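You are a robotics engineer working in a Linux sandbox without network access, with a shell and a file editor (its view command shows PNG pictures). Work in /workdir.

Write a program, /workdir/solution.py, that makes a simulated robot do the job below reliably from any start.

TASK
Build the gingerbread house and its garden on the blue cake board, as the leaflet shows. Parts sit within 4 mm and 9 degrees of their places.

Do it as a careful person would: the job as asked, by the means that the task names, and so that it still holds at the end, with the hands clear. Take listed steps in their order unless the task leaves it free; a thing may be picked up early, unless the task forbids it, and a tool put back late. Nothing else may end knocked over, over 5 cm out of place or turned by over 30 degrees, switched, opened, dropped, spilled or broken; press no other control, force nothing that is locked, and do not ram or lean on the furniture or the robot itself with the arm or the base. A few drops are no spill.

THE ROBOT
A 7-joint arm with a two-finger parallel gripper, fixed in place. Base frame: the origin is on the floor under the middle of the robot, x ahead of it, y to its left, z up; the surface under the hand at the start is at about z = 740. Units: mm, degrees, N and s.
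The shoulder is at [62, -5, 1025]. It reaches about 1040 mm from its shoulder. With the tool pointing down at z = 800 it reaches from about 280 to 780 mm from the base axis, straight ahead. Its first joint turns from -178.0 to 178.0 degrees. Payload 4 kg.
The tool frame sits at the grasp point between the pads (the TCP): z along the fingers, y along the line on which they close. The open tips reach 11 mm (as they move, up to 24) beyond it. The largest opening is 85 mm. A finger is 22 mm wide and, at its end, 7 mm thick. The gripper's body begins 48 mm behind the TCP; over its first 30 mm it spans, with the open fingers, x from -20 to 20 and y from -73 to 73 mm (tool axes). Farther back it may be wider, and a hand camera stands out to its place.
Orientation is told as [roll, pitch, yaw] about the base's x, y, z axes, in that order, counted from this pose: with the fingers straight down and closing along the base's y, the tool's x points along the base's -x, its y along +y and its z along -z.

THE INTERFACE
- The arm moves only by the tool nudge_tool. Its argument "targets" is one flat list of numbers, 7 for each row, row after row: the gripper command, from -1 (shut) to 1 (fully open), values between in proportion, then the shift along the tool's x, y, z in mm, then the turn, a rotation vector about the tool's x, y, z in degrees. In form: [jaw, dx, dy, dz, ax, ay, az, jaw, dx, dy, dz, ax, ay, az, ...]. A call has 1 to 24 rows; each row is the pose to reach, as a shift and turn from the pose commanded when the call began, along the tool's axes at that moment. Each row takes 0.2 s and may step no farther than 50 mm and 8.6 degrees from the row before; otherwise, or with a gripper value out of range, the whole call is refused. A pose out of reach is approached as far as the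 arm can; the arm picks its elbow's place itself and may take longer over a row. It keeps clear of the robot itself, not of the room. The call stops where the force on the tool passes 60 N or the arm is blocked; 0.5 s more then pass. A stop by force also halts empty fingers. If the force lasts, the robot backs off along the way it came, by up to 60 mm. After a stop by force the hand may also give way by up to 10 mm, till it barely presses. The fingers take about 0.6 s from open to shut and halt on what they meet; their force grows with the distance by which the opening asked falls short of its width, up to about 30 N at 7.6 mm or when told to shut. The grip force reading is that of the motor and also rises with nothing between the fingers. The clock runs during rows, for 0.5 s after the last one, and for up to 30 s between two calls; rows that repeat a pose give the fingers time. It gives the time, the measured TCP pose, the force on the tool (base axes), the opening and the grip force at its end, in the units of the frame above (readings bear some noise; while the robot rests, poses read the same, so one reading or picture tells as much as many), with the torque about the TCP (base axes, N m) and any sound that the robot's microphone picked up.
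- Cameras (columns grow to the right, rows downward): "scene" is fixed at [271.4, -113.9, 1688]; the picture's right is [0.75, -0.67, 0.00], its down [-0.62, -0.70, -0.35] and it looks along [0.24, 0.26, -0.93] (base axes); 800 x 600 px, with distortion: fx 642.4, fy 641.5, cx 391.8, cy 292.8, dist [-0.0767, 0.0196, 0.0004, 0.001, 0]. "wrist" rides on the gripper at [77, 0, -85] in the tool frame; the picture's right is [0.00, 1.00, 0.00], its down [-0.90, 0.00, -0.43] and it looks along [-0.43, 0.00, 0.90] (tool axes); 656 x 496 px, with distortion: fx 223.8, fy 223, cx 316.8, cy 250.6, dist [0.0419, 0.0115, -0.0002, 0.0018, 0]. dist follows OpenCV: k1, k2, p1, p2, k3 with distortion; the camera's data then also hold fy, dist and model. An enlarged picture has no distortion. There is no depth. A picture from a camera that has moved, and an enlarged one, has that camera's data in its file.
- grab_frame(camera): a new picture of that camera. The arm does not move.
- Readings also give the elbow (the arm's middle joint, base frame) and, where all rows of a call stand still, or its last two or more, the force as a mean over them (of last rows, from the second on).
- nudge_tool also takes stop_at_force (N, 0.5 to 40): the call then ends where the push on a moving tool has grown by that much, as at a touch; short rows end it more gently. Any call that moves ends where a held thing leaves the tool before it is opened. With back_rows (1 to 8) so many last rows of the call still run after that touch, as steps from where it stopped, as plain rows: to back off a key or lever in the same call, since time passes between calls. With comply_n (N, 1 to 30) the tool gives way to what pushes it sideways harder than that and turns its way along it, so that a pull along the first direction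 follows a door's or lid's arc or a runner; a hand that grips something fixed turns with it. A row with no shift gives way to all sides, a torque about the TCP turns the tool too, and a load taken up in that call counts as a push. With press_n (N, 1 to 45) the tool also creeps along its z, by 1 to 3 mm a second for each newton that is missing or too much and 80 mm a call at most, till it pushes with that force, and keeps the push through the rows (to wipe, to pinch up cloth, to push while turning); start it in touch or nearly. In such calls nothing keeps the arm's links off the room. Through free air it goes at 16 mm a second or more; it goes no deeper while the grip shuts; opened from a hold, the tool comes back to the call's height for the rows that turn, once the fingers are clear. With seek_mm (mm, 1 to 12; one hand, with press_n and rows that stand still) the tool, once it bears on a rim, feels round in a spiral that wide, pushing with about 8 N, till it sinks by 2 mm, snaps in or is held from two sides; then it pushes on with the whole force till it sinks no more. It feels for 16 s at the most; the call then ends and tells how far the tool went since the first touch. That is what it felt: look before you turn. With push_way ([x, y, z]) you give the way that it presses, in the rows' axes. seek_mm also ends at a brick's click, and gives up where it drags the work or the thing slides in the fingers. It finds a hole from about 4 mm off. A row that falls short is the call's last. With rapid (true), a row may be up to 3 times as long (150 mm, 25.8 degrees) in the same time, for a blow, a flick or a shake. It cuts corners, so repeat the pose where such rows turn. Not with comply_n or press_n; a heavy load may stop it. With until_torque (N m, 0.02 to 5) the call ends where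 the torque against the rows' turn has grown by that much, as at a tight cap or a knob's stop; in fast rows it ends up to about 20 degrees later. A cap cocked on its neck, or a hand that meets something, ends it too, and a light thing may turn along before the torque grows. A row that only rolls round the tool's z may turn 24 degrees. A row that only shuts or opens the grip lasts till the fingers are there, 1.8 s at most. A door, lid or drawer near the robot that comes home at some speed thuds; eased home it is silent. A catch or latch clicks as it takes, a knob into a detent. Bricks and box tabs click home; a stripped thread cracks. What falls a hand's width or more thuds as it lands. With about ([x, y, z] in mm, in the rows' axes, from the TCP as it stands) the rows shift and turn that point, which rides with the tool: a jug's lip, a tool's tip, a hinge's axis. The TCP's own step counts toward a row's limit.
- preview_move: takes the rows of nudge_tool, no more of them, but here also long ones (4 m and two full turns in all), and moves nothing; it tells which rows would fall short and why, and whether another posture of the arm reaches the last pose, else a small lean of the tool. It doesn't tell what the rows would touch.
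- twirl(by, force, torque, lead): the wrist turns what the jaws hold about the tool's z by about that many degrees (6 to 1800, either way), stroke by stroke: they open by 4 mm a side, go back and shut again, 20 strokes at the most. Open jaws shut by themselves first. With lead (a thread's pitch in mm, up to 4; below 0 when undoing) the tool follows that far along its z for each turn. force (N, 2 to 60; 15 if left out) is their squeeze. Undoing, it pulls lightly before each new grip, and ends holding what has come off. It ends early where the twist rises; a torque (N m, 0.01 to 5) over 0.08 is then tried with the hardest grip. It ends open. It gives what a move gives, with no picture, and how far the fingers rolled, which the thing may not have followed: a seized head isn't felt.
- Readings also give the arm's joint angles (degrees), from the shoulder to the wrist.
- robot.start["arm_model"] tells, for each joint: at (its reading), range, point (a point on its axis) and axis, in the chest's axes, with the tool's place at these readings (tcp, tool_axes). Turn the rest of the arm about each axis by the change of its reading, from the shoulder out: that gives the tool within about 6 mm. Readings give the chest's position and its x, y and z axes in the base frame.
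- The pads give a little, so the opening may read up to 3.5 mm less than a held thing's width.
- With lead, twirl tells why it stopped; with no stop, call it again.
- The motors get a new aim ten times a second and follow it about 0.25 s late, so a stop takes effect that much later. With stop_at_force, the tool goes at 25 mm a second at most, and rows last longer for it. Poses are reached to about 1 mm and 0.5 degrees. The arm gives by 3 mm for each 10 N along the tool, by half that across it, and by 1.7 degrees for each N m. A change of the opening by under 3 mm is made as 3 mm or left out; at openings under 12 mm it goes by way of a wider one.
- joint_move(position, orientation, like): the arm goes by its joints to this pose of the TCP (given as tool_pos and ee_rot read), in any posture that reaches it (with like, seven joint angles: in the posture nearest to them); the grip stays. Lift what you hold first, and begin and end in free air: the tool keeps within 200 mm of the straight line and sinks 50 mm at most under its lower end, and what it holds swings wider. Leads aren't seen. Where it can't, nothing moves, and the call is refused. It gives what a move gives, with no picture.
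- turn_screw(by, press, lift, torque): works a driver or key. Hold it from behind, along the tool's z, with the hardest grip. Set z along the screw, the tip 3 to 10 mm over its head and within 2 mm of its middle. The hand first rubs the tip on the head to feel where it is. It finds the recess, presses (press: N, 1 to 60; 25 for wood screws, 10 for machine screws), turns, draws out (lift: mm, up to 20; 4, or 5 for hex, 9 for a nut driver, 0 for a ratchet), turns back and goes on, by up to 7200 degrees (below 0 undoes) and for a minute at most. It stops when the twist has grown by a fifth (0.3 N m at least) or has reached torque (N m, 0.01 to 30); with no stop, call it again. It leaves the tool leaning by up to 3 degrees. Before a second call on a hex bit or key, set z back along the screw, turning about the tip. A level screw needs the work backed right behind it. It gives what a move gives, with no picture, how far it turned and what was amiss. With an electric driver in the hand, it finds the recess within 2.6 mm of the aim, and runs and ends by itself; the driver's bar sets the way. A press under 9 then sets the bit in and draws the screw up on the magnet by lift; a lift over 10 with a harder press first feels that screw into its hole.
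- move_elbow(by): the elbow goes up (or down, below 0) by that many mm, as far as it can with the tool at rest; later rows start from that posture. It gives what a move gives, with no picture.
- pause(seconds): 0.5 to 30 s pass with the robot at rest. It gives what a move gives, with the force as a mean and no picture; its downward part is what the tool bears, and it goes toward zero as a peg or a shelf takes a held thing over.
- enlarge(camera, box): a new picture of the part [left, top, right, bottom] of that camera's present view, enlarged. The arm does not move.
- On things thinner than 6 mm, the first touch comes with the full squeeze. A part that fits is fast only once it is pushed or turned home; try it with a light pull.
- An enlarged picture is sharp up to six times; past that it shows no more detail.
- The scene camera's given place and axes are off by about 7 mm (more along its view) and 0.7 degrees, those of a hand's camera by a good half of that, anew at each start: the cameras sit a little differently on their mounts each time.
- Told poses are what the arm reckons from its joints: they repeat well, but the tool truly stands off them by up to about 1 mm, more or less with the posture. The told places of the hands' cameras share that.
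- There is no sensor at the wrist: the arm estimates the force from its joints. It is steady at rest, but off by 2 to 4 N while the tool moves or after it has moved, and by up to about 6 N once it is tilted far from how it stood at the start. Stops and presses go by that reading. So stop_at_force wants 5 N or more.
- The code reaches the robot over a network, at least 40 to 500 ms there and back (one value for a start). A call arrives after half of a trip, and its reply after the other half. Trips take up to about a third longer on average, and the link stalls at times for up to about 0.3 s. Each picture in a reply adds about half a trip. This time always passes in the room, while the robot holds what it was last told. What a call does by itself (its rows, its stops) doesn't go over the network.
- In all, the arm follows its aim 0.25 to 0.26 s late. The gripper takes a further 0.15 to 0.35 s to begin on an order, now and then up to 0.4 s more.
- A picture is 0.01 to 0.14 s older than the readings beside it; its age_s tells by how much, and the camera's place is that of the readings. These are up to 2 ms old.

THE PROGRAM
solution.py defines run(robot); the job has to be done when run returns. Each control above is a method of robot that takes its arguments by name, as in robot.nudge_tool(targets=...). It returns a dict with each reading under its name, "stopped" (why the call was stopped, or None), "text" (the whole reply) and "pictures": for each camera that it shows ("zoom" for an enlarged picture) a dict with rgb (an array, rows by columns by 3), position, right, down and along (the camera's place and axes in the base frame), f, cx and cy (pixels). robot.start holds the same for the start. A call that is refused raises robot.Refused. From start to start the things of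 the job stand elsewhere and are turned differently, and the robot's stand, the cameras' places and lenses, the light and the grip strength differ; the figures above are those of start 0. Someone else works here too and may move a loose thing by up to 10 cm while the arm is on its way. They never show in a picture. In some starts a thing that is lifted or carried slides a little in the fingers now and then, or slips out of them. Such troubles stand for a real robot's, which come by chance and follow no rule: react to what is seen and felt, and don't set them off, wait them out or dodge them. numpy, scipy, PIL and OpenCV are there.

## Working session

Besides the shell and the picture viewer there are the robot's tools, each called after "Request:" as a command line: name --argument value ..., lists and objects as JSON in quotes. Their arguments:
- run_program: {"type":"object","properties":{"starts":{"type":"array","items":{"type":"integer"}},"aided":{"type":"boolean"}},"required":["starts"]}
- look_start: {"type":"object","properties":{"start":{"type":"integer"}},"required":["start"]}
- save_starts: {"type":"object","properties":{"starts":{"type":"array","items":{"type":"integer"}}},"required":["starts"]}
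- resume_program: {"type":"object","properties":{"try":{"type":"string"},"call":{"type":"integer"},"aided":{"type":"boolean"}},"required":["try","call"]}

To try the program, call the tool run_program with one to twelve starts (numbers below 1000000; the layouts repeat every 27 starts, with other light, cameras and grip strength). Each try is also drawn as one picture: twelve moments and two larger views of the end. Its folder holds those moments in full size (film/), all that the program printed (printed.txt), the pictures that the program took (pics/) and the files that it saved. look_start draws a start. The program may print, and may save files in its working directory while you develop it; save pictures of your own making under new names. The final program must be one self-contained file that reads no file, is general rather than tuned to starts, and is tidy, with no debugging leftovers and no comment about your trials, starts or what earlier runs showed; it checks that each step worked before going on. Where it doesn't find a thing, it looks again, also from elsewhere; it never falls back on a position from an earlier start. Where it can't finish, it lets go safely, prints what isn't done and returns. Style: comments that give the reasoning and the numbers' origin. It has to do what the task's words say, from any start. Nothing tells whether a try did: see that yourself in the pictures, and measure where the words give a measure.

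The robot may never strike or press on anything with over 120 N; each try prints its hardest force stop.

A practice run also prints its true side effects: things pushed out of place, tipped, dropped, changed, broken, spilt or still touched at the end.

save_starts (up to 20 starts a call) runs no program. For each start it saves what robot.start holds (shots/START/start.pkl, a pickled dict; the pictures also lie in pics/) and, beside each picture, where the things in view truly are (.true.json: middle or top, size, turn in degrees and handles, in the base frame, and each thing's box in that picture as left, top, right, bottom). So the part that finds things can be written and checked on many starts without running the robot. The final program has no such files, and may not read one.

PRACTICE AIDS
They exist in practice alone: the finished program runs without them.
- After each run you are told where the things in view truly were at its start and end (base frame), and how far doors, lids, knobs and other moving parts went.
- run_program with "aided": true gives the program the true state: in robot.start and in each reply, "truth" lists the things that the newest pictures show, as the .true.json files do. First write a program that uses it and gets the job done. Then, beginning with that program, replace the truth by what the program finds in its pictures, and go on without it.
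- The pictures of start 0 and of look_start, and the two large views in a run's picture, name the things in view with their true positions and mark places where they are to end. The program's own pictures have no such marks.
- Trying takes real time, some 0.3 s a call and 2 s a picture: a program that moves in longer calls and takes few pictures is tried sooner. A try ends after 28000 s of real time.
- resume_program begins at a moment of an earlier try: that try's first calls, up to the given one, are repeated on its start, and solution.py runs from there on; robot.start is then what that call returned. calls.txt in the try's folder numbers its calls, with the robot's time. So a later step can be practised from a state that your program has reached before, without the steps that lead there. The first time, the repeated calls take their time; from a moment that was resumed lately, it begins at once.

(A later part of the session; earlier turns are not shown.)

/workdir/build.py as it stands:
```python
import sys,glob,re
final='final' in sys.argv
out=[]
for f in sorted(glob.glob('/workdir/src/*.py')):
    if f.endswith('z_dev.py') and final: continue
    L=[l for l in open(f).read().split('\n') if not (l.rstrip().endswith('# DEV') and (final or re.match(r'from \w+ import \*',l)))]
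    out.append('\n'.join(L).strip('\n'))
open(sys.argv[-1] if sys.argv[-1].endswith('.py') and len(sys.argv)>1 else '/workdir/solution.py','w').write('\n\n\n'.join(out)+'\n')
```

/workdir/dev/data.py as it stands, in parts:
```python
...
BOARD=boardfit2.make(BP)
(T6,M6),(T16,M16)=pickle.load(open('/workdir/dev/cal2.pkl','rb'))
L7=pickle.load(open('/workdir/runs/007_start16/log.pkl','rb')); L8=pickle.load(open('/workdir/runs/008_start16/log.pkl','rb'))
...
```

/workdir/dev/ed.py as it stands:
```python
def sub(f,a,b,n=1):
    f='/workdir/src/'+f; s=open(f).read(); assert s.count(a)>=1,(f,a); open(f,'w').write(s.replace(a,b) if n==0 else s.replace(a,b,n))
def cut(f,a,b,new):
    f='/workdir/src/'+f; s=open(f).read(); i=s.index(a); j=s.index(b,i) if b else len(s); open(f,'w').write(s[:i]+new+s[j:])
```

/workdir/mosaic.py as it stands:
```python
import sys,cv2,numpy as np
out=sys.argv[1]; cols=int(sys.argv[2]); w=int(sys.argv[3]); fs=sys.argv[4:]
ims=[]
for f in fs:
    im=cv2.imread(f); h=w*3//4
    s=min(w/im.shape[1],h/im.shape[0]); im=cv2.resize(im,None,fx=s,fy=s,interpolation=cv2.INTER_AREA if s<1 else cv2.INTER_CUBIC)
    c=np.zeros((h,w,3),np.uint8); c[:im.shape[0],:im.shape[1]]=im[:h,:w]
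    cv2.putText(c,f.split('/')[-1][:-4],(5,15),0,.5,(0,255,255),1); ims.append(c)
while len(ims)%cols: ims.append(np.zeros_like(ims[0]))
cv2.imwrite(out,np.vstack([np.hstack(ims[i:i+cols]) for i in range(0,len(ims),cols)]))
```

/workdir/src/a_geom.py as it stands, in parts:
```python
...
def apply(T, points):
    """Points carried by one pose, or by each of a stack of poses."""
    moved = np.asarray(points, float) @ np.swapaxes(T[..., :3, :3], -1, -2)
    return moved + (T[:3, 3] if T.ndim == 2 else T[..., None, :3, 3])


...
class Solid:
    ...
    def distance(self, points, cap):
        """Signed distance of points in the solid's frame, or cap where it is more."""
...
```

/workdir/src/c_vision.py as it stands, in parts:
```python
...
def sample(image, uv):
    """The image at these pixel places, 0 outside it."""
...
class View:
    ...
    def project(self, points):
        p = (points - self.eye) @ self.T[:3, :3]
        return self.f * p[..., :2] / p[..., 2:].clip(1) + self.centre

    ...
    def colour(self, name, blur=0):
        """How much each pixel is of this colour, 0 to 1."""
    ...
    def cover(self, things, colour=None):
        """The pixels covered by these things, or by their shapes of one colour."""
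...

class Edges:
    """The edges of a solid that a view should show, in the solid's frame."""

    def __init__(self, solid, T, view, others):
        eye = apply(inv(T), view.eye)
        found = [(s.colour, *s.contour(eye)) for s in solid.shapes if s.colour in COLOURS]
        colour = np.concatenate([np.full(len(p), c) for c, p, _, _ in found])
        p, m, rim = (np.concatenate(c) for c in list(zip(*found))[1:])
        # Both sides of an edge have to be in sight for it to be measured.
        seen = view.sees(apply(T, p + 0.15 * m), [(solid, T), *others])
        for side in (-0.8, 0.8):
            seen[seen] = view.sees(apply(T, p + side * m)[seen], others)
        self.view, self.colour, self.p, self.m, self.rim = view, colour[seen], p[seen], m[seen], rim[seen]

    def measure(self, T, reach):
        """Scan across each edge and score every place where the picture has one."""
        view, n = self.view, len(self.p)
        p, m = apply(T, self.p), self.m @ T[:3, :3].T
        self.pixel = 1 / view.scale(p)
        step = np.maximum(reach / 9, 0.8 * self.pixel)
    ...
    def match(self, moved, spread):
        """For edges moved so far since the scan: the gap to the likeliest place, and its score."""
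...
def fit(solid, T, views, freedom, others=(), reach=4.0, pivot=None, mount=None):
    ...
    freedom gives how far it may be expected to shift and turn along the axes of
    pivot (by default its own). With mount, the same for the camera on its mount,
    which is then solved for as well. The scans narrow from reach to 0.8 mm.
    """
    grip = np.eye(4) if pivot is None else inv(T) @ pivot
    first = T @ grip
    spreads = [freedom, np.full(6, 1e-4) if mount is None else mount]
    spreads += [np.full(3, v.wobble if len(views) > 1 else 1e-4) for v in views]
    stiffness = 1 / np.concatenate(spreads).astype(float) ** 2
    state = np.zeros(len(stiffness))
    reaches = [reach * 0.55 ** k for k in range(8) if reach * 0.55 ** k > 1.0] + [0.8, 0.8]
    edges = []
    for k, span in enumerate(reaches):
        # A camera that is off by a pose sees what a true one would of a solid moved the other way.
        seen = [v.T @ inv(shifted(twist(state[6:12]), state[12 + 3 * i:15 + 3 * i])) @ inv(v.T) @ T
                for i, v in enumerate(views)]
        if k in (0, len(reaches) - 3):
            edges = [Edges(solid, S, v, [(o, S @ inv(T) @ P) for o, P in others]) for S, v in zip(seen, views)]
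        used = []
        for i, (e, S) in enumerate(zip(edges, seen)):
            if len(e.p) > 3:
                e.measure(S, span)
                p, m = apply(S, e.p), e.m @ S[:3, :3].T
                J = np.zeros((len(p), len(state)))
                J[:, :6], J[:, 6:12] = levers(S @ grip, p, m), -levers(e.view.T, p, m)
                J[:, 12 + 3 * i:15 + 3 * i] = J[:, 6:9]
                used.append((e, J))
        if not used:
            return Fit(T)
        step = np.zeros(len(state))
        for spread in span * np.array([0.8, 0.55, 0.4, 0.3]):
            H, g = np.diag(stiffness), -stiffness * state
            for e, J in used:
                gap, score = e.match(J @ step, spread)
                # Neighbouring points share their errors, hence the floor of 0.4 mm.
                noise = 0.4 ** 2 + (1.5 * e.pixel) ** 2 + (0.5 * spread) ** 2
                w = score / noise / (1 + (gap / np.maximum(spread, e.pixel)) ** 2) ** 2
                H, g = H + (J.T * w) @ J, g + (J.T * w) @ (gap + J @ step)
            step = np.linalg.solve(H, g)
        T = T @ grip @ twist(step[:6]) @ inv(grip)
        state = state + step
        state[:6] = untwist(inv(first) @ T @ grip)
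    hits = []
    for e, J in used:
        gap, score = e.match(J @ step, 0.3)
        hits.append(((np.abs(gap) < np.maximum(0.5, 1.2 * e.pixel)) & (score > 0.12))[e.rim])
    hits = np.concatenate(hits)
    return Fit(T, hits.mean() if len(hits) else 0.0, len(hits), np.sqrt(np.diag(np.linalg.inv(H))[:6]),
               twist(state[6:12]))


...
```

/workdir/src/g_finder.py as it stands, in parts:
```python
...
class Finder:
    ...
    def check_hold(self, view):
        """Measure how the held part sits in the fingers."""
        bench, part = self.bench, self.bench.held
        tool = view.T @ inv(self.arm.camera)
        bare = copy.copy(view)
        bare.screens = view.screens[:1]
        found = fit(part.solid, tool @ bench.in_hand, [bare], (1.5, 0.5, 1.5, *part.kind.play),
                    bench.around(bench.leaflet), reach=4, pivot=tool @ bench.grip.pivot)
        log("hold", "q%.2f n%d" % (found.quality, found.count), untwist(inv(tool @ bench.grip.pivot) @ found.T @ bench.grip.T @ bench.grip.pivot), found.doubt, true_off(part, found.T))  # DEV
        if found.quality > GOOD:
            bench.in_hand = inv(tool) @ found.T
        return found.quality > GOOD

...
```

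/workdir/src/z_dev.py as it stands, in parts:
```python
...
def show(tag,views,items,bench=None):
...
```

Request:
run_program --starts '[3,7]' --aided true

```text
start 3: the program ran to its end; ended at 249 s after 118 calls; force stops 0; side effects: none; picture: runs/021_start3/film.png
truly, at the start (base frame, mm): blue cake board middle [293.0, 503.0, 754.0], turned -46.0 degrees; gingerbread window gable middle [161.0, 723.0, 803.0], turned -44.0 degrees; gingerbread door gable middle [192.0, 755.0, 803.0], turned -44.0 degrees; gingerbread side piece middle [3.0, 562.0, 781.0], turned -44.0 degrees; gingerbread side piece middle [35.0, 594.0, 781.0], turned -44.0 degrees; gingerbread roof piece middle [421.0, 325.0, 762.0], turned 45.0 degrees; gingerbread roof piece middle [486.0, 390.0, 762.0], turned 45.0 degrees; gingerbread chimney middle [542.0, 446.0, 768.0], turned -45.0 degrees; forked tree half middle [98.0, 659.0, 783.0], turned -44.0 degrees; pointed tree half middle [129.0, 691.0, 793.0], turned -44.0 degrees; gingerbread figure middle [66.0, 626.0, 783.0], turned -44.0 degrees; red lollipop middle [574.0, 411.0, 784.0], turned -45.0 degrees; yellow lollipop middle [511.0, 479.0, 784.0], turned -45.0 degrees; gingerbread fence middle [347.0, 251.0, 766.0], turned -45.0 degrees; gingerbread fence middle [377.0, 281.0, 766.0], turned -45.0 degrees; peg block middle [467.0, 142.0, 760.0], turned -45.0 degrees
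truly, at the end (base frame, mm): blue cake board middle [293.0, 503.0, 754.0], turned -46.0 degrees; gingerbread window gable middle [392.0, 599.0, 757.0], turned -46.0 degrees; gingerbread door gable middle [299.0, 509.0, 807.0], turned -45.0 degrees; gingerbread side piece middle [304.0, 576.0, 800.0], turned -136.0 degrees; gingerbread side piece middle [35.0, 594.0, 781.0], turned -44.0 degrees; gingerbread roof piece middle [421.0, 325.0, 762.0], turned 45.0 degrees; gingerbread roof piece middle [486.0, 390.0, 762.0], turned 45.0 degrees; gingerbread chimney middle [542.0, 446.0, 768.0], turned -45.0 degrees; forked tree half middle [98.0, 659.0, 783.0], turned -44.0 degrees; pointed tree half middle [129.0, 691.0, 793.0], turned -44.0 degrees; gingerbread figure middle [66.0, 626.0, 783.0], turned -44.0 degrees; red lollipop middle [574.0, 411.0, 784.0], turned -45.0 degrees; yellow lollipop middle [511.0, 479.0, 784.0], turned -45.0 degrees; gingerbread fence middle [347.0, 251.0, 766.0], turned -45.0 degrees; gingerbread fence middle [377.0, 281.0, 766.0], turned -45.0 degrees; slotted holder middle [98.0, 659.0, 749.0], turned -44.0 degrees
left side piece: it isn't where it was
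left side piece: it isn't to be seen
left side piece: it isn't to be seen
left side piece: it isn't to be seen
left side piece: it isn't to be seen
left side piece: it isn't to be seen
left side piece: it isn't to be seen
the left side piece isn't in its place

start 7: the program ran to its end; ended at 540 s after 251 calls; force stops 0; side effects: none; picture: runs/021_start7/film.png
truly, at the start (base frame, mm): blue cake board middle [263.0, 485.0, 754.0], turned -143.0 degrees; gingerbread window gable middle [187.0, 736.0, 803.0], turned -45.0 degrees; gingerbread door gable middle [219.0, 768.0, 803.0], turned -45.0 degrees; gingerbread side piece middle [28.0, 577.0, 781.0], turned -45.0 degrees; gingerbread side piece middle [60.0, 609.0, 781.0], turned -45.0 degrees; gingerbread roof piece middle [421.0, 325.0, 762.0], turned 45.0 degrees; gingerbread roof piece middle [486.0, 390.0, 762.0], turned 45.0 degrees; gingerbread chimney middle [542.0, 446.0, 768.0], turned -45.0 degrees; forked tree half middle [124.0, 672.0, 783.0], turned -45.0 degrees; pointed tree half middle [155.0, 704.0, 793.0], turned -45.0 degrees; gingerbread figure middle [92.0, 641.0, 783.0], turned -45.0 degrees; red lollipop middle [574.0, 411.0, 784.0], turned -45.0 degrees; yellow lollipop middle [511.0, 479.0, 784.0], turned -45.0 degrees; gingerbread fence middle [347.0, 251.0, 766.0], turned -45.0 degrees; gingerbread fence middle [377.0, 281.0, 766.0], turned -45.0 degrees; folded t-shirt middle [612.0, 255.0, 771.0], turned -44.0 degrees
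truly, at the end (base frame, mm): blue cake board middle [263.0, 485.0, 754.0], turned -143.0 degrees; gingerbread window gable middle [322.0, 406.0, 807.0], turned -143.0 degrees; gingerbread door gable middle [266.0, 480.0, 807.0], turned -143.0 degrees; gingerbread side piece middle [259.0, 418.0, 785.0], turned -53.0 degrees; gingerbread roof piece middle [324.0, 464.0, 847.0], turned 37.0 degrees; gingerbread roof piece middle [264.0, 421.0, 847.0], turned 37.0 degrees; gingerbread chimney middle [295.0, 442.0, 875.0], turned 37.0 degrees; forked tree half middle [315.0, 564.0, 787.0], turned -143.0 degrees; pointed tree half middle [315.0, 565.0, 797.0], turned -53.0 degrees; gingerbread figure middle [179.0, 460.0, 787.0], turned -144.0 degrees; red lollipop middle [248.0, 546.0, 788.0], turned -8.0 degrees; yellow lollipop middle [209.0, 520.0, 788.0], turned -8.0 degrees; gingerbread fence middle [263.0, 607.0, 770.0], turned 36.0 degrees; gingerbread fence middle [148.0, 521.0, 770.0], turned 37.0 degrees; slotted holder middle [123.0, 672.0, 749.0], turned -45.0 degrees; dolly peg middle [-36.0, 672.0, 747.0], turned -40.0 degrees
```

```bash
cd /workdir && python replay.py runs/021_start3 >/dev/null; grep -v "   arm" runs/021_start3/log.txt | sed -n 24,66p | cut -c1-200; ls runs/021_start3/re | head -40 | tr '\n' ' '
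```

```text
[53/15] plan window gable 1.07 board tilts 29.99 30.00
[67/15] confirm window gable q0.98 n182 at [160.5 722.7 749.4] ypr [135.6   0.1  -0.1] sd [0.39 0.15 0.63 0.26 0.51 0.11]
[67/15] take true-est [-0.2 -0.6  0.6] tilt 0/0 yaw -44.0/136
[73/16] pinch 7.00 0.40 7.30 1.70
[76/16] pinch 7.00 0.55 6.80 3.50
[80/16] hold q1.00 n126 [-0.6  -0.61 -0.16 -0.05 -0.56  0.05] [0.64 0.1  0.73 0.22 0.72 0.15] true-est [ 0.6 -0.7  0.5] tilt 0/1 yaw -46.0/134
[80/16] board q0.86 n1575 at [292.1 501.9 752.8] ypr [-45.7   0.   -0. ] sd [0.1  0.1  0.14 0.03 0.03 0.04]
[82/16] hold q1.00 n126 [-0.63 -0.61 -0.14 -0.06 -0.6   0.09] [0.65 0.1  0.73 0.22 0.67 0.15] true-est [ 0.6 -0.3  0.5] tilt 0/0 yaw -46.0/134
[82/16] board q0.86 n1546 at [292.  501.8 753. ] ypr [-45.7   0.    0. ] sd [0.1  0.1  0.13 0.03 0.03 0.04]
[82/16] off by 0.33 0.38
[85/16] seated 0.74 0.33
[88/16] MOVED gingerbread window gable [358.0, 567.0, 807.0] -45.00 0 pic 11
[88/17] board q0.89 n1794 at [292.1 501.8 753. ] ypr [-45.7   0.    0. ] sd [0.09 0.09 0.13 0.03 0.03 0.04]
[88/17] confirm window gable q1.00 n182 at [357.9 565.9 753.7] ypr [134.8   0.4   0. ] sd [0.38 0.19 0.46 0.3  0.55 0.14]
[88/17] left 0.59 0.62 true-est [ 0.3 -0.8  0.3] tilt 0/0 yaw -45.0/135
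[88/17] plan door gable 2.54 board tilts 44.83 45.00
[92/17] confirm door gable q0.98 n182 at [191.9 754.2 749.2] ypr [135.6   0.1   0.1] sd [0.43 0.15 0.61 0.26 0.48 0.1 ]
[92/17] take true-est [ 0.3 -0.6  0.8] tilt 0/0 yaw -44.0/136
[98/17] pinch 7.00 0.40 7.60 0.00
[100/17] pinch 7.00 0.55 7.30 0.10
[103/17] pinch 7.00 0.70 7.30 1.10
[105/17] pinch 7.00 0.85 7.30 2.80
[111/17] hold q1.00 n133 [-0.12 -0.62 -0.2  -0.23 -0.55  0.14] [0.58 0.09 0.59 0.18 0.54 0.17] true-est [ 0.6 -0.5  0.1] tilt 0/1 yaw -46.0/134
[111/17] board q0.85 n932 at [292.9 502.  753.1] ypr [-45.7  -0.    0. ] sd [0.1  0.09 0.15 0.03 0.03 0.05]
[113/17] hold q1.00 n132 [-0.12 -0.66 -0.21 -0.33 -0.53  0.14] [0.61 0.09 0.6  0.18 0.55 0.17] true-est [ 0.6 -0.3 -0.3] tilt 1/0 yaw -46.0/134
[113/17] board q0.90 n968 at [292.8 502.1 753. ] ypr [-45.8   0.    0. ] sd [0.09 0.08 0.14 0.03 0.03 0.05]
[113/17] off by 0.98 0.13
[116/17] seated 0.75 0.07
[119/17] MOVED gingerbread door gable [302.0, 513.0, 807.0] -45.00 0 pic 15
[119/18] board q0.87 n1261 at [292.4 502.2 752.7] ypr [-45.8  -0.    0. ] sd [0.09 0.08 0.13 0.03 0.03 0.05]
[119/18] confirm door gable q1.00 n182 at [302.  511.8 753.7] ypr [134.5   0.1  -0. ] sd [0.39 0.18 0.46 0.3  0.6  0.13]
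[119/18] left 0.68 0.24 true-est [ 0.8 -0.8  0.3] tilt 0/0 yaw -45.0/134
[119/18] plan left side piece 0.00 board tilts 0.09 0.00
[124/18] confirm left side piece q0.91 n182 at [  2.8 561.4 750.1] ypr [135.5   0.   -0. ] sd [0.35 0.13 0.57 0.22 0.52 0.19]
[124/18] take true-est [ 0.3 -0.5 -0.1] tilt 0/0 yaw -44.0/136
[130/18] pinch 7.00 0.40 7.60 0.20
[132/18] pinch 7.00 0.55 7.30 0.00
[135/18] pinch 7.00 0.70 7.30 1.80
[137/18] pinch 7.00 0.85 6.80 3.40
[145/18] hold q0.96 n120 [-0.57 -0.51 -0.12 -0.31  0.15 -0.2 ] [0.56 0.15 1.12 0.17 0.58 0.26] true-est [-0.2 -0.8  0.2] tilt 0/0 yaw -136.0/44
[145/18] board q0.78 n1062 at [292.6 503.4 753.4] ypr [-45.7  -0.   -0. ] sd [0.08 0.08 0.11 0.03 0.03 0.04]
[145/18] confirm window gable q0.88 n160 at [358.2 567.4 753.7] ypr [134.8   0.3   0. ] sd [0.22 0.11 0.19 0.17 0.18 0.11]
[145/18] confirm door gable q0.53 n168 at [302.2 512.6 753.9] ypr [134.4   0.1  -0.1] sd [0.18 0.18 0.17 0.21 0.16 0.19]
001_overview.jpg 001_stock.jpg 002_overview.jpg 002_stock.jpg 003_overview.jpg 003_stock.jpg 004_stock.jpg 005_stock.jpg 006_stock.jpg 007_stock.jpg 008_take_window_gable.jpg 009_put_window_gable.jpg 010_put_window_gable.jpg 011_left_window_gable.jpg 012_take_door_gable.jpg 013_put_door_gable.jpg 014_put_door_gable.jpg 015_left_door_gable.jpg 016_take_left_side_piece.jpg 017_put_left_side_piece.jpg 018_put_left_side_piece.jpg 019_left_left_side_piece.jpg 022_stock.jpg 023_stock.jpg 024_stock.jpg 025_stock.jpg 026_stock.jpg 027_stock.jpg 028_stock.jpg 029_stock.jpg 030_stock.jpg 031_stock.jpg 032_stock.jpg 033_stock.jpg 034_stock.jpg 035_stock.jpg 036_stock.jpg 037_stock.jpg 038_stock.jpg 039_stock.jpg 
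```

View /workdir/runs/021_start7/film.png

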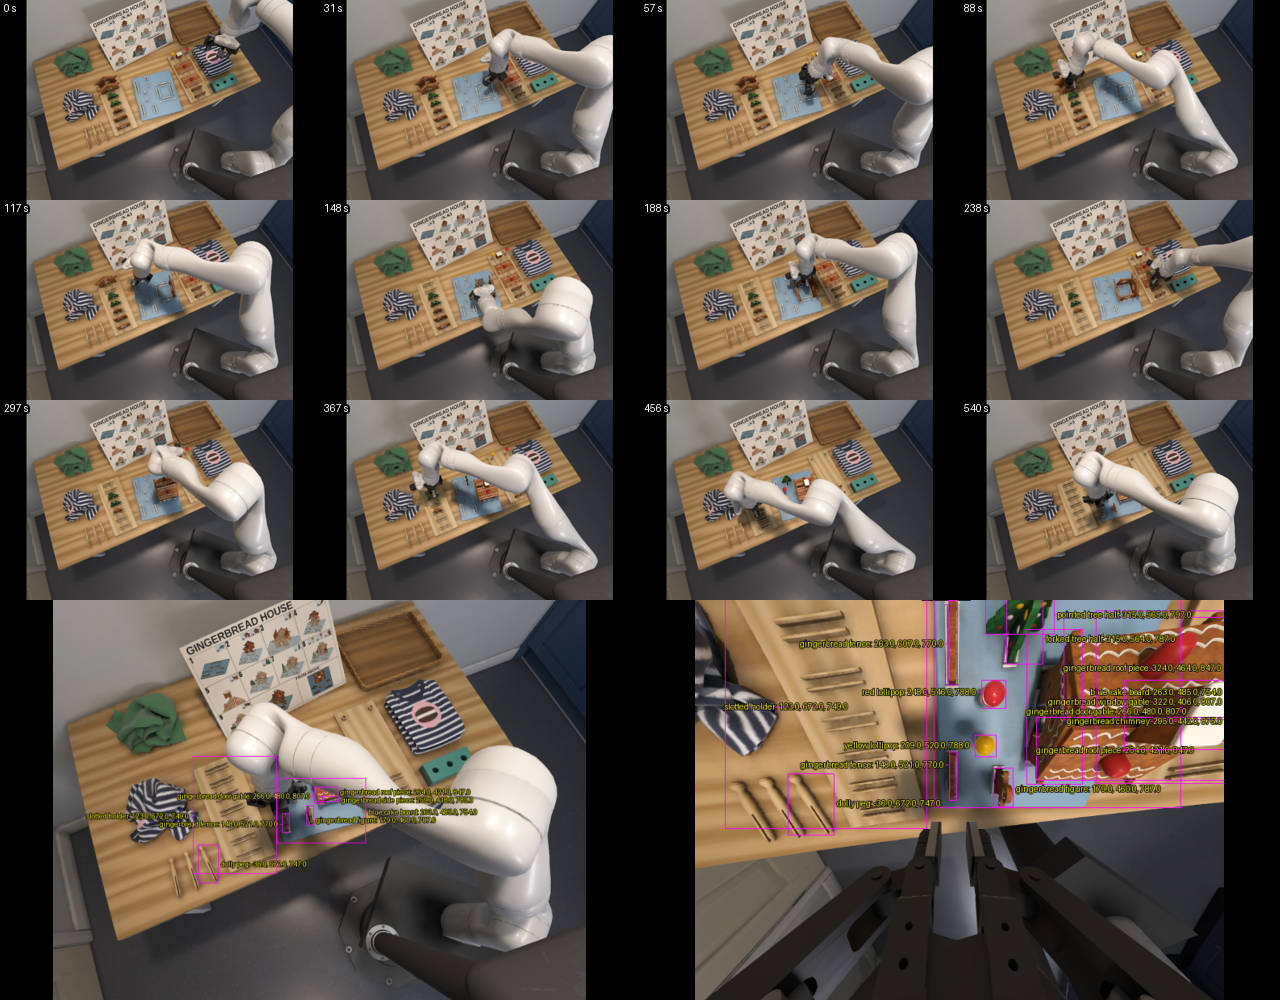

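```bash
cd /workdir && awk -F'[[/]' '$2>=143 && $2<=170' runs/021_start3/log.txt | cut -c1-210; cd runs/021_start3/re; python ../../../mosaic.py /tmp/m.png 3 530 017_put* 018_put* 019_left*
```

```text
[145/18]    arm [298.7, 571.3, 910.4] [0.1, -0.1, -135.8] o6.8 g3.3 F[0.4, -0.6, 1.7] q[80, 50, 30, 57, -23, 78, -10]   [ 0.15 -0.97 -0.38 -0.12 -0.1  -0.2 ]
[145/18] hold q0.96 n120 [-0.57 -0.51 -0.12 -0.31  0.15 -0.2 ] [0.56 0.15 1.12 0.17 0.58 0.26] true-est [-0.2 -0.8  0.2] tilt 0/0 yaw -136.0/44
[145/18] board q0.78 n1062 at [292.6 503.4 753.4] ypr [-45.7  -0.   -0. ] sd [0.08 0.08 0.11 0.03 0.03 0.04]
[145/18] confirm window gable q0.88 n160 at [358.2 567.4 753.7] ypr [134.8   0.3   0. ] sd [0.22 0.11 0.19 0.17 0.18 0.11]
[145/18] confirm door gable q0.53 n168 at [302.2 512.6 753.9] ypr [134.4   0.1  -0.1] sd [0.18 0.18 0.17 0.21 0.16 0.19]
[147/18]    arm [300.2, 572.5, 898.1] [0.1, -0.1, -135.8] o6.8 g3.5 F[0.8, -0.9, 2.6] q[80, 51, 30, 58, -23, 76, -10]   [ 0.47 -0.27  0.03 -0.41  0.05 -0.14]
[147/18] hold q0.95 n120 [-0.8  -0.53  0.33 -0.46  0.24 -0.18] [0.56 0.15 1.11 0.16 0.58 0.26] true-est [ 0.1 -1.2  0.1] tilt 0/1 yaw -136.0/44
[147/19] board q0.78 n890 at [292.7 503.6 753.4] ypr [-45.7  -0.   -0. ] sd [0.08 0.07 0.11 0.03 0.03 0.04]
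[147/19] confirm window gable q0.92 n156 at [357.9 567.5 753.7] ypr [134.7   0.2   0. ] sd [0.17 0.1  0.18 0.16 0.18 0.11]
[147/19] confirm door gable q0.38 n153 at [302.5 512.8 753.9] ypr [134.3   0.1  -0.1] sd [0.21 0.2  0.18 0.23 0.16 0.21]
[147/19] off by 0.70 0.59
[153/19]    arm [300.6, 572.6, 820.7] [-0.5, 0.0, -135.8] o6.8 g3.7 F[-0.6, -0.8, 5.4] q[80, 56, 29, 64, -26, 66, -7]   [ 0.5  -0.06 -1.93  0.04  0.24 -0.1 ]
[153/19] seated 2.18 0.27
[154/19]    arm [299.8, 572.4, 819.0] [-0.5, -0.1, -135.8] o17.6 g0.1 F[0.5, -0.3, 0.4] q[80, 56, 29, 64, -26, 66, -7]   [-0.71 -0.4   1.7  -0.   -0.1   0.  ]
[156/19]    arm [300.1, 572.2, 864.4] [-0.5, 0.0, -135.8] o17.6 g0.2 F[-0.6, -0.3, -1.2] q[80, 53, 29, 61, -24, 71, -8]   [-0.   -0.04 -0.4  -0.    0.1  -0.  ]
[156/19] MOVED gingerbread window gable [392.0, 599.0, 757.0] -46.00 104 pic 19
[156/19] MOVED gingerbread side piece [305.0, 578.0, 800.0] -136.00 50 pic 19
[156/19] board q0.61 n726 at [292.1 502.9 753.2] ypr [-45.6  -0.   -0. ] sd [0.11 0.09 0.12 0.03 0.03 0.05]
[156/19] confirm left side piece q0.53 n95 at [297.8 572.1 755.5] ypr [43.4 -0.2 -0.2] sd [0.63 0.38 0.47 0.66 0.7  0.41]
[156/19] left 2.18 0.27 true-est [ 8.7  0.1 13.6] tilt 50/0 yaw -136.0/44
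[159/19]    arm [217.3, 570.6, 851.4] [0.1, 0.0, -120.1] o17.6 g0.0 F[1.9, -0.3, 0.9] q[88, 50, 27, 70, -22, 65, 0]   [ 0.29 -0.29 -0.39 -0.1  -0.    0.1 ]
[159/19] MOVED gingerbread door gable [299.0, 509.0, 807.0] -45.00 5 pic 20
[162/19]    arm [275.4, 470.4, 858.7] [-0.2, -0.1, -140.0] o17.6 g0.1 F[0.0, -0.8, -0.7] q[84, 41, 32, 88, -25, 58, -5]   [ 0.42  0.36 -0.35  0.2  -0.1   0.  ]
[162/20] study left side piece q0.11 n276 at [295.4 575.  752.3] ypr [49.1  2.6  4.3] sd [0.41 0.47 0.55 0.8  0.86 0.63]
[162/21] search left side piece q0.21 n210 at [318.9 591.3 770.7] ypr [-136.6    7.1   -1.1] sd [0.35 0.4  0.5  0.44 0.69 0.78]
[162/21] SETBACK left side piece it isn't where it was
[166/21]    arm [276.1, 470.7, 1100.0] [-0.2, -0.1, -140.0] o17.6 g0.0 F[1.7, -1.3, -0.3] q[83, 31, 36, 59, -18, 95, -13]   [ 0.73  0.22 -0.   -0.    0.   -0.  ]
```

View /tmp/m.png

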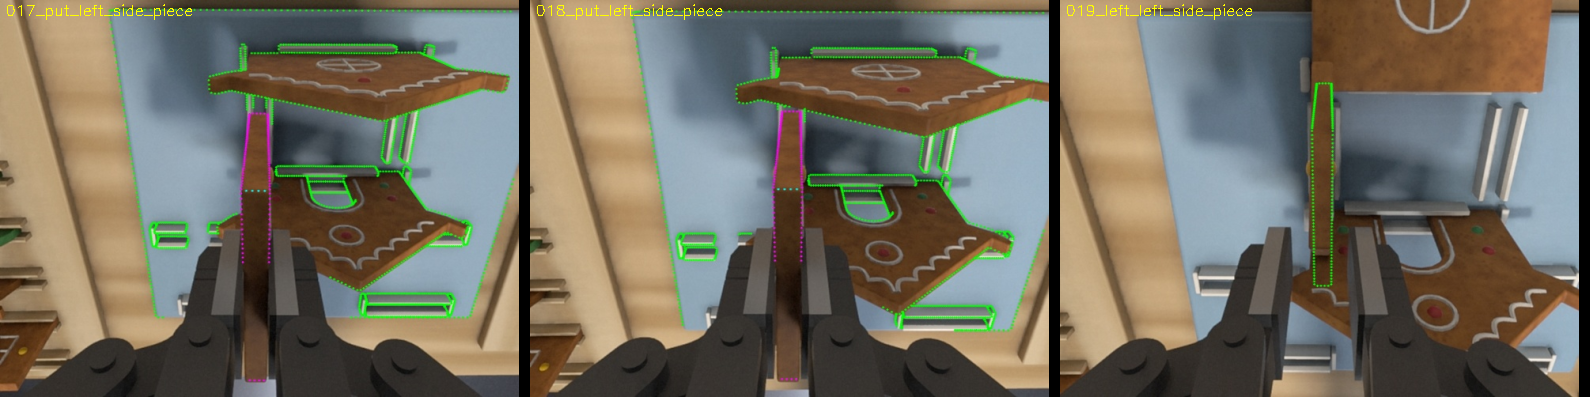

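```bash
cd /workdir && grep -v "   arm" runs/021_start7/log.txt | grep -E "plan|take|hold|left [0-9]|off by|SETB|study" | sed 's/\] \[[^]]*\] true/] true/' | cut -c1-150
```

```text
[18/8] slotted holder q0.82 n2663 at [127.1 671.4 749.9] ypr [45.1 -0.  -0. ] sd [1.39 1.4  0.29 0.03 0.03 0.05]
[18/9] flat holder q0.77 n2027 at [450.3 348.3 750. ] ypr [45.  0.  0.] sd [1.17 1.21 0.29 0.03 0.03 0.06]
[57/14] slotted holder q0.81 n2658 at [123.9 672.1 750.4] ypr [44.9 -0.   0. ] sd [0.43 0.44 0.25 0.03 0.03 0.05]
[57/14] flat holder q0.76 n2012 at [446.7 348.9 750.3] ypr [44.9  0.   0. ] sd [0.39 0.39 0.26 0.03 0.03 0.06]
[57/16] plan window gable 1.02 board tilts 29.93 30.00
[79/16] take true-est [0.7 0.3 0.1] tilt 0/0 yaw -45.0/135
[102/16] hold q0.79 n128 [-0.53 -0.15  0.81 -0.01  0.5   0.08] true-est [-0.   0.7  1.2] tilt 1/1 yaw -144.0/36
[105/16] hold q0.77 n128 [-0.6  -0.19  0.96 -0.09  0.59  0.09] true-est [0.  0.5 0.9] tilt 1/0 yaw -143.0/37
[105/17] off by 0.75 0.27
[112/17] left 0.62 0.50 true-est [0.9 0.9 0.2] tilt 0/0 yaw -143.0/37
[112/17] plan door gable 2.60 board tilts 45.03 45.00
[124/17] take true-est [ 1.4 -0.2  0.1] tilt 0/0 yaw -45.0/135
[140/17] hold q0.76 n133 [ 0.09 -0.15  0.07 -0.09  0.07  0.01] true-est [0.7 1.1 0.5] tilt 0/0 yaw -144.0/36
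[143/18] hold q0.76 n132 [ 0.17 -0.2   0.42 -0.19 -0.    0.05] true-est [1.1 1.  0.3] tilt 0/0 yaw -144.0/37
[143/18] off by 1.08 0.32
[150/18] left 0.76 0.39 true-est [0.4 1.2 0.3] tilt 0/0 yaw -143.0/37
[150/18] plan left side piece 0.01 board tilts 0.08 0.00
[161/18] take true-est [ 0.4  0.  -0.4] tilt 0/0 yaw -45.0/135
[178/18] hold q0.93 n124 [-0.47 -0.07 -0.1  -0.21 -0.57 -0.03] true-est [ 1.5 -0.2 -0.3] tilt 0/1 yaw -53.0/127
[181/19] hold q0.91 n123 [-0.55 -0.14  0.06 -0.3  -0.78  0.01] true-est [ 1.   0.1 -0.2] tilt 1/0 yaw -53.0/127
[181/19] off by 1.18 0.15
[190/19] left 1.99 0.53 true-est [-5.2  0.2 11.1] tilt 25/0 yaw -54.0/127
[190/19] plan right side piece 0.01 board tilts 0.78 0.00
[195/19] take true-est [ 0.3 -0.4 -0.2] tilt 0/0 yaw -45.0/135
[214/19] hold q0.96 n126 [ 0.15 -0.25 -1.71  0.12 -0.34  0.03] true-est [ 0.4 -0.8 -1.4] tilt 0/0 yaw -53.0/126
[217/20] hold q0.97 n126 [-0.45 -0.11 -1.01  0.2  -1.29  0.07] true-est [ 1.1 -0.3 -0.5] tilt 0/1 yaw -53.0/127
[217/20] off by 1.68 0.99
[220/20] hold q0.91 n126 [-0.66 -0.09 -0.93  0.23 -1.11  0.08] true-est [0.9 0.3 0.2] tilt 1/0 yaw -54.0/126
[220/20] off by 0.28 0.49
[229/20] left 1.15 0.25 true-est [ 0.9 -0.5 -0.3] tilt 0/0 yaw -53.0/127
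[229/21] plan left roof 2.15 board tilts 15.38 25.95
[234/21] take true-est [-0.5  0.8 -1.3] tilt 0/0 yaw 45.0/45
[249/21] hold q0.97 n203 [ 0.29  0.03 -0.41  0.15 -0.17  0.1 ] true-est [-0.   0.  -0.5] tilt 38/38 yaw 37.0/36
[252/22] hold q0.96 n204 [ 0.35 -0.01 -0.38  0.19  0.4   0.06] true-est [ 0.2  0.8 -0.5] tilt 37/37 yaw 36.0/36
[252/22] off by 0.91 0.52
[258/22] left 1.37 0.34 true-est [-0.8  0.3 -1.3] tilt 37/38 yaw 37.0/36
[258/23] plan right roof 1.18 board tilts 0.38 38.00
[264/23] take true-est [-0.6 -0.  -1. ] tilt 0/0 yaw 45.0/45
[279/23] hold q0.81 n204 [ 0.05 -0.11  0.65  0.04  0.1  -0.18] true-est [ 0.2  0.2 -0.9] tilt 38/38 yaw 37.0/37
[282/24] hold q0.63 n202 [ 0.83  0.63 -0.82  0.07  1.29 -0.21] true-est [-1.3  0.4 -2.1] tilt 38/39 yaw 36.0/37
[282/24] off by 2.29 1.28
[284/24] hold q0.60 n205 [ 1.13  1.04 -1.31  0.41  1.6  -0.14] true-est [-1.5  0.1 -3.1] tilt 38/38 yaw 36.0/37
[284/24] off by 1.32 0.50
[292/25] left 2.20 0.58 true-est [-0.2 -0.1 -1.3] tilt 38/38 yaw 37.0/37
[292/25] plan chimney 0.04 board tilts 0.28 0.00
[301/25] take true-est [ 0.5 -1.6 -1.2] tilt 0/1 yaw -45.0/135
[313/25] hold q0.98 n96 [-1.42 -0.04 -0.19  0.04 -0.51 -0.25] true-est [ 0.  -0.6 -1.5] tilt 1/0 yaw 37.0/-143
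[316/25] hold q0.98 n96 [-1.32 -0.06 -0.25  0.07 -0.43 -0.26] true-est [ 0.1 -0.3 -1.3] tilt 1/0 yaw 36.0/-144
[316/25] off by 0.57 0.23
[323/26] left 2.57 0.65 true-est [ 0.2 -0.5 -1.4] tilt 1/0 yaw 36.0/-144
[323/26] plan forked tree half 0.25 board tilts 15.08 15.00
[331/26] take true-est [ 0.1 -0.1 -0.3] tilt 0/0 yaw -45.0/135
[346/26] hold q0.91 n104 [-0.05 -0.1   0.12 -0.36 -0.12 -0.09] true-est [ 1.   1.2 -0.5] tilt 0/0 yaw -144.0/37
[348/26] hold q0.90 n103 [ 0.09 -0.16 -0.06 -0.39 -0.11 -0.09] true-est [ 0.7  0.5 -0.1] tilt 0/0 yaw -144.0/37
[348/26] off by 0.38 0.28
[355/27] left 1.34 0.47 true-est [ 0.8  1.2 -0.5] tilt 0/0 yaw -143.0/36
[355/27] plan pointed tree half 1.73 board tilts 15.19 15.00
[361/27] take true-est [ 0.8  0.1 -0.2] tilt 0/0 yaw -45.0/134
[372/27] hold q1.00 n98 [ 0.12 -0.07 -0.4  -0.13  0.05  0.1 ] true-est [1.  0.3 0.2] tilt 0/0 yaw -53.0/127
[375/27] hold q0.95 n98 [-0.11 -0.12 -0.69 -0.2   0.29  0.1 ] true-est [ 0.8 -0.1  0.2] tilt 1/0 yaw -53.0/127
[375/28] off by 0.70 0.04
[379/28] hold q1.00 n98 [-0.06 -0.15 -0.71 -0.2   0.28  0.1 ] true-est [0.9 0.4 0.1] tilt 1/0 yaw -53.0/127
[379/28] off by 0.54 0.07
[386/28] left 1.64 0.28 true-est [ 0.8 -0.6 -0.6] tilt 0/0 yaw -53.0/126
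[386/29] plan red lollipop 0.02 board tilts 2.27 0.00
[395/29] take true-est [-0.2  0.4 -0.7] tilt 3/2 yaw -45.0/45
[406/29] hold q0.89 n88 [-0.49 -0.27 -0.06  1.28  0.72  0.05] true-est [ 1.1 -0.3 -1.2] tilt 2/1 yaw -8.0/81
[409/29] hold q0.89 n88 [-0.66 -0.31  0.18  1.21  0.76  0.06] true-est [ 1.1  0.3 -1.2] tilt 0/0 yaw -8.0/81
[409/29] off by 0.99 0.17
[416/29] left 1.84 1.04 true-est [ 0.3  0.6 -0.7] tilt 0/1 yaw -8.0/81
[416/30] plan yellow lollipop 0.25 board tilts 3.48 0.00
[421/30] take true-est [ 0.9  0.8 -0.2] tilt 3/3 yaw -45.0/45
[433/30] hold q0.77 n87 [-1.28  0.09 -0.82  1.71  0.25  0.36] true-est [ 0.7 -0.1 -1.2] tilt 2/2 yaw -8.0/81
[436/30] hold q0.78 n87 [-1.22 -0.01 -1.14  1.58  0.34  0.44] true-est [ 0.2  0.8 -0.9] tilt 0/0 yaw -8.0/81
[436/30] off by 1.28 0.34
[442/31] left 2.94 3.54 true-est [ 1.7 -0.1 -1. ] tilt 4/4 yaw -8.0/81
[442/31] plan figure 0.00 board tilts 0.28 0.00
[447/31] take true-est [-1.  -0.1 -0.7] tilt 0/0 yaw -45.0/135
[464/31] hold q0.88 n84 [ 0.33 -0.25  0.26  0.13 -1.01  0.11] true-est [-0.4  0.5  0.2] tilt 0/1 yaw -144.0/36
[467/31] hold q0.95 n84 [ 0.29 -0.24 -0.02  0.21 -1.05  0.19] true-est [-0.3  0.9 -0.8] tilt 1/0 yaw -144.0/36
[467/31] off by 0.78 0.32
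[473/32] left 1.36 0.94 true-est [-0.4  0.6 -1.2] tilt 0/0 yaw -144.0/36
[473/32] plan left fence 0.22 board tilts 0.01 0.00
[481/32] take true-est [ 0.1 -0.5 -0.9] tilt 0/0 yaw -45.0/135
[493/32] hold q0.91 n78 [-0.89 -0.06 -0.59 -0.    0.48 -0.08] true-est [-0.1 -1.  -1.3] tilt 1/1 yaw 36.0/-144
[495/32] hold q0.97 n78 [-0.68 -0.07 -1.37  0.08  0.05 -0.1 ] true-est [ 0.1 -0.7 -1.5] tilt 1/0 yaw 37.0/-143
[495/32] off by 1.16 0.66
[502/32] left 2.47 0.31 true-est [ 0.1 -1.  -2.2] tilt 0/0 yaw 36.0/-144
[502/33] plan right fence 0.26 board tilts 1.10 0.00
[509/33] take true-est [ 0.1 -1.3 -0.7] tilt 0/0 yaw -45.0/135
[528/33] hold q0.92 n78 [-0.76 -0.11 -1.89  0.07 -0.57  0.1 ] true-est [-0.3 -1.  -1.5] tilt 1/1 yaw 36.0/-144
[530/33] hold q0.96 n78 [-0.85 -0.1  -2.01  0.17 -0.59  0.06] true-est [-0.5 -0.8 -1.9] tilt 1/0 yaw 36.0/-144
[530/33] off by 0.84 0.30
[537/33] left 2.37 0.24 true-est [-0.5 -0.5 -2. ] tilt 0/0 yaw 37.0/-144
```

```bash
cd /workdir && cp -r src bak/src_021 && cat > /tmp/e3.py <<'E'
import sys; sys.path.insert(0,'/workdir/dev')
from ed import *
sub('c_vision.py','''        self.view, self.colour, self.p, self.m, self.rim = view, colour[seen], p[seen], m[seen], rim[seen]
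''','''        self.view, self.colour, self.p, self.m, self.rim = view, colour[seen], p[seen], m[seen], rim[seen]
        # A silhouette before something of its own colour need not show.
        self.plain = self.rim.copy()
        outside = view.project(apply(T, self.p + 0.8 * self.m))
        for name in set(self.colour) & {"ginger", "green"}:
            self.plain &= (self.colour != name) | (sample(view.cover(others, name), outside) == 0)
''')
sub('c_vision.py','''    stiffness = 1 / np.concatenate(spreads)''','''    # Blur makes silhouettes look a little swollen or shrunk, which must not pass for distance.
    spreads.append([SWELL])
    stiffness = 1 / np.concatenate(spreads)''')
sub('c_vision.py','''                J[:, 12 + 3 * i:15 + 3 * i] = J[:, 6:9]
''','''                J[:, 12 + 3 * i:15 + 3 * i], J[:, -1] = J[:, 6:9], e.rim
''')
sub('c_vision.py','e.match(J @ step, spread)','e.match(J @ step + e.rim * state[-1], spread)')
sub('c_vision.py','''        gap, score = e.match(J @ step, 0.3)
        hits.append(((np.abs(gap) < np.maximum(0.5, 1.2 * e.pixel)) & (score > 0.12))[e.rim])''','''        gap, score = e.match(J[:, :-1] @ step[:-1] + e.rim * state[-1], 0.3)
        hits.append(((np.abs(gap) < np.maximum(0.5, 1.2 * e.pixel)) & (score > 0.12))[e.plain])''')
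sub('c_vision.py','''class Edges:''','''SWELL = 0.15


class Edges:''')
sub('c_vision.py','''    hits = np.concatenate(hits)
''','''    hits = np.concatenate(hits)
    _state["swell"] = state[-1]  # DEV
''')
sub('g_finder.py','found.doubt, true_off','_state["swell"], true_off')
E
python /tmp/e3.py; python replay.py runs/021_start7; grep -v "   arm" runs/021_start7/re/log.txt | grep -E "plan|hold|confirm.*gable|calib" | cut -c1-150 | awk '/plan/{print $2,$3,$4; next} {print}' | sed 's/tilt.*//' | head -75
```

```text
left side piece: the arm fell short of its aim
left side piece: the arm fell short of its aim
left side piece: the arm fell short of its aim
diverged at call 77: nudge_tool vs enlarge
[18/12] slotted holder q0.83 n2663 at [127.3 671.2 749.9] ypr [45.1 -0.  -0. ] sd [1.39 1.4  0.29 0.03 0.03 0.05]
[18/14] flat holder q0.81 n2026 at [450.  348.3 750. ] ypr [45.  0.  0.] sd [1.17 1.22 0.29 0.03 0.03 0.06]
[57/16] calibrated q0.92 n1645 at [263.  484.6 753.1] ypr [-143.5    0.     0. ] sd [0.16 0.15 0.28 0.03 0.03 0.09] [-1.21  2.24 -2.    0.14 -0.38  0.
[57/16] calibrated q0.92 n1634 at [263.  484.6 753.1] ypr [-143.6    0.     0. ] sd [0.16 0.15 0.28 0.03 0.03 0.09] [ 0.02  0.04 -0.01  0.01 -0.01  0.
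[57/18] calibrated q0.87 n14943 at [263.1 484.9 753. ] ypr [-143.6   -0.     0. ] sd [0.15 0.14 0.27 0.02 0.02 0.07] [ 0.24 -1.45 -1.16 -0.19 -0.   -0
[57/19] calibrated q0.87 n14950 at [263.1 484.9 753. ] ypr [-143.6   -0.     0. ] sd [0.15 0.14 0.27 0.02 0.02 0.07] [ 0.01 -0.01 -0.   -0.   -0.    0
[57/21] slotted holder q0.83 n2657 at [124.  671.9 750.6] ypr [44.9 -0.  -0. ] sd [0.43 0.44 0.25 0.03 0.03 0.04]
[57/21] flat holder q0.78 n2014 at [446.5 349.  750.5] ypr [44.9  0.   0. ] sd [0.39 0.39 0.26 0.03 0.03 0.06]
[57/21] confirm window gable q0.99 n295 at [188.  736.7 750.2] ypr [134.9   0.   -0.2] sd [0.51 0.54 0.6  0.23 0.25 0.17]
[57/21] confirm door gable q0.91 n379 at [219.7 768.6 750.1] ypr [134.9  -0.1  -0. ] sd [0.51 0.58 0.58 0.27 0.24 0.19]
plan window gable
[79/24] confirm window gable q1.00 n182 at [187.9 735.5 750.3] ypr [135.    0.1  -0.1] sd [0.36 0.14 0.61 0.24 0.57 0.1 ]
[102/24] hold q0.78 n128 [-0.33 -0.13  0.6   0.02  0.55  0.09] -0.03 true-est [-0.1  0.7  0.9] 
[105/25] hold q0.77 n128 [-0.5  -0.17  0.91 -0.07  0.6   0.1 ] -0.02 true-est [-0.   0.5  0.8] 
[112/25] confirm window gable q0.95 n182 at [316.8 410.7 753.9] ypr [37.   0.1  0.1] sd [0.44 0.18 0.49 0.29 0.55 0.13]
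plan door gable
[124/26] confirm door gable q1.00 n182 at [219.6 767.  750.2] ypr [135.   -0.3   0.1] sd [0.31 0.13 0.58 0.23 0.48 0.09]
[140/26] hold q0.76 n133 [ 0.41 -0.14 -0.3  -0.09 -0.04  0.03] -0.04 true-est [0.8 1.1 0. ] 
[143/26] hold q0.75 n134 [ 0.61 -0.19 -0.14 -0.19 -0.19  0.07] -0.04 true-est [ 1.3  1.  -0.4] 
[150/26] confirm door gable q0.98 n182 at [271.2 473.7 754.4] ypr [36.8  0.   0. ] sd [0.48 0.16 0.48 0.27 0.52 0.12]
plan left side
[178/27] hold q0.95 n101 [ 0.42 -0.06 -0.58 -0.2  -0.35 -0.05] -0.06 true-est [ 0.6 -0.2 -0.7] 
[178/27] confirm window gable q0.98 n102 at [317.  410.6 754. ] ypr [37.1  0.   0. ] sd [0.18 0.16 0.18 0.19 0.15 0.18]
[178/27] confirm door gable q0.56 n190 at [271.  474.6 754.4] ypr [36.8  0.  -0.1] sd [0.22 0.1  0.19 0.17 0.18 0.1 ]
[181/27] hold q0.98 n99 [ 0.64 -0.12 -0.95 -0.27 -0.35 -0.02] -0.08 true-est [-0.4  0.1 -1.3] 
[181/27] confirm window gable q0.98 n93 at [317.  410.3 754.1] ypr [37.1 -0.   0. ] sd [0.2  0.17 0.18 0.2  0.16 0.19]
[181/27] confirm door gable q0.53 n188 at [271.  474.4 754.4] ypr [36.8  0.  -0. ] sd [0.24 0.11 0.19 0.17 0.18 0.12]
```

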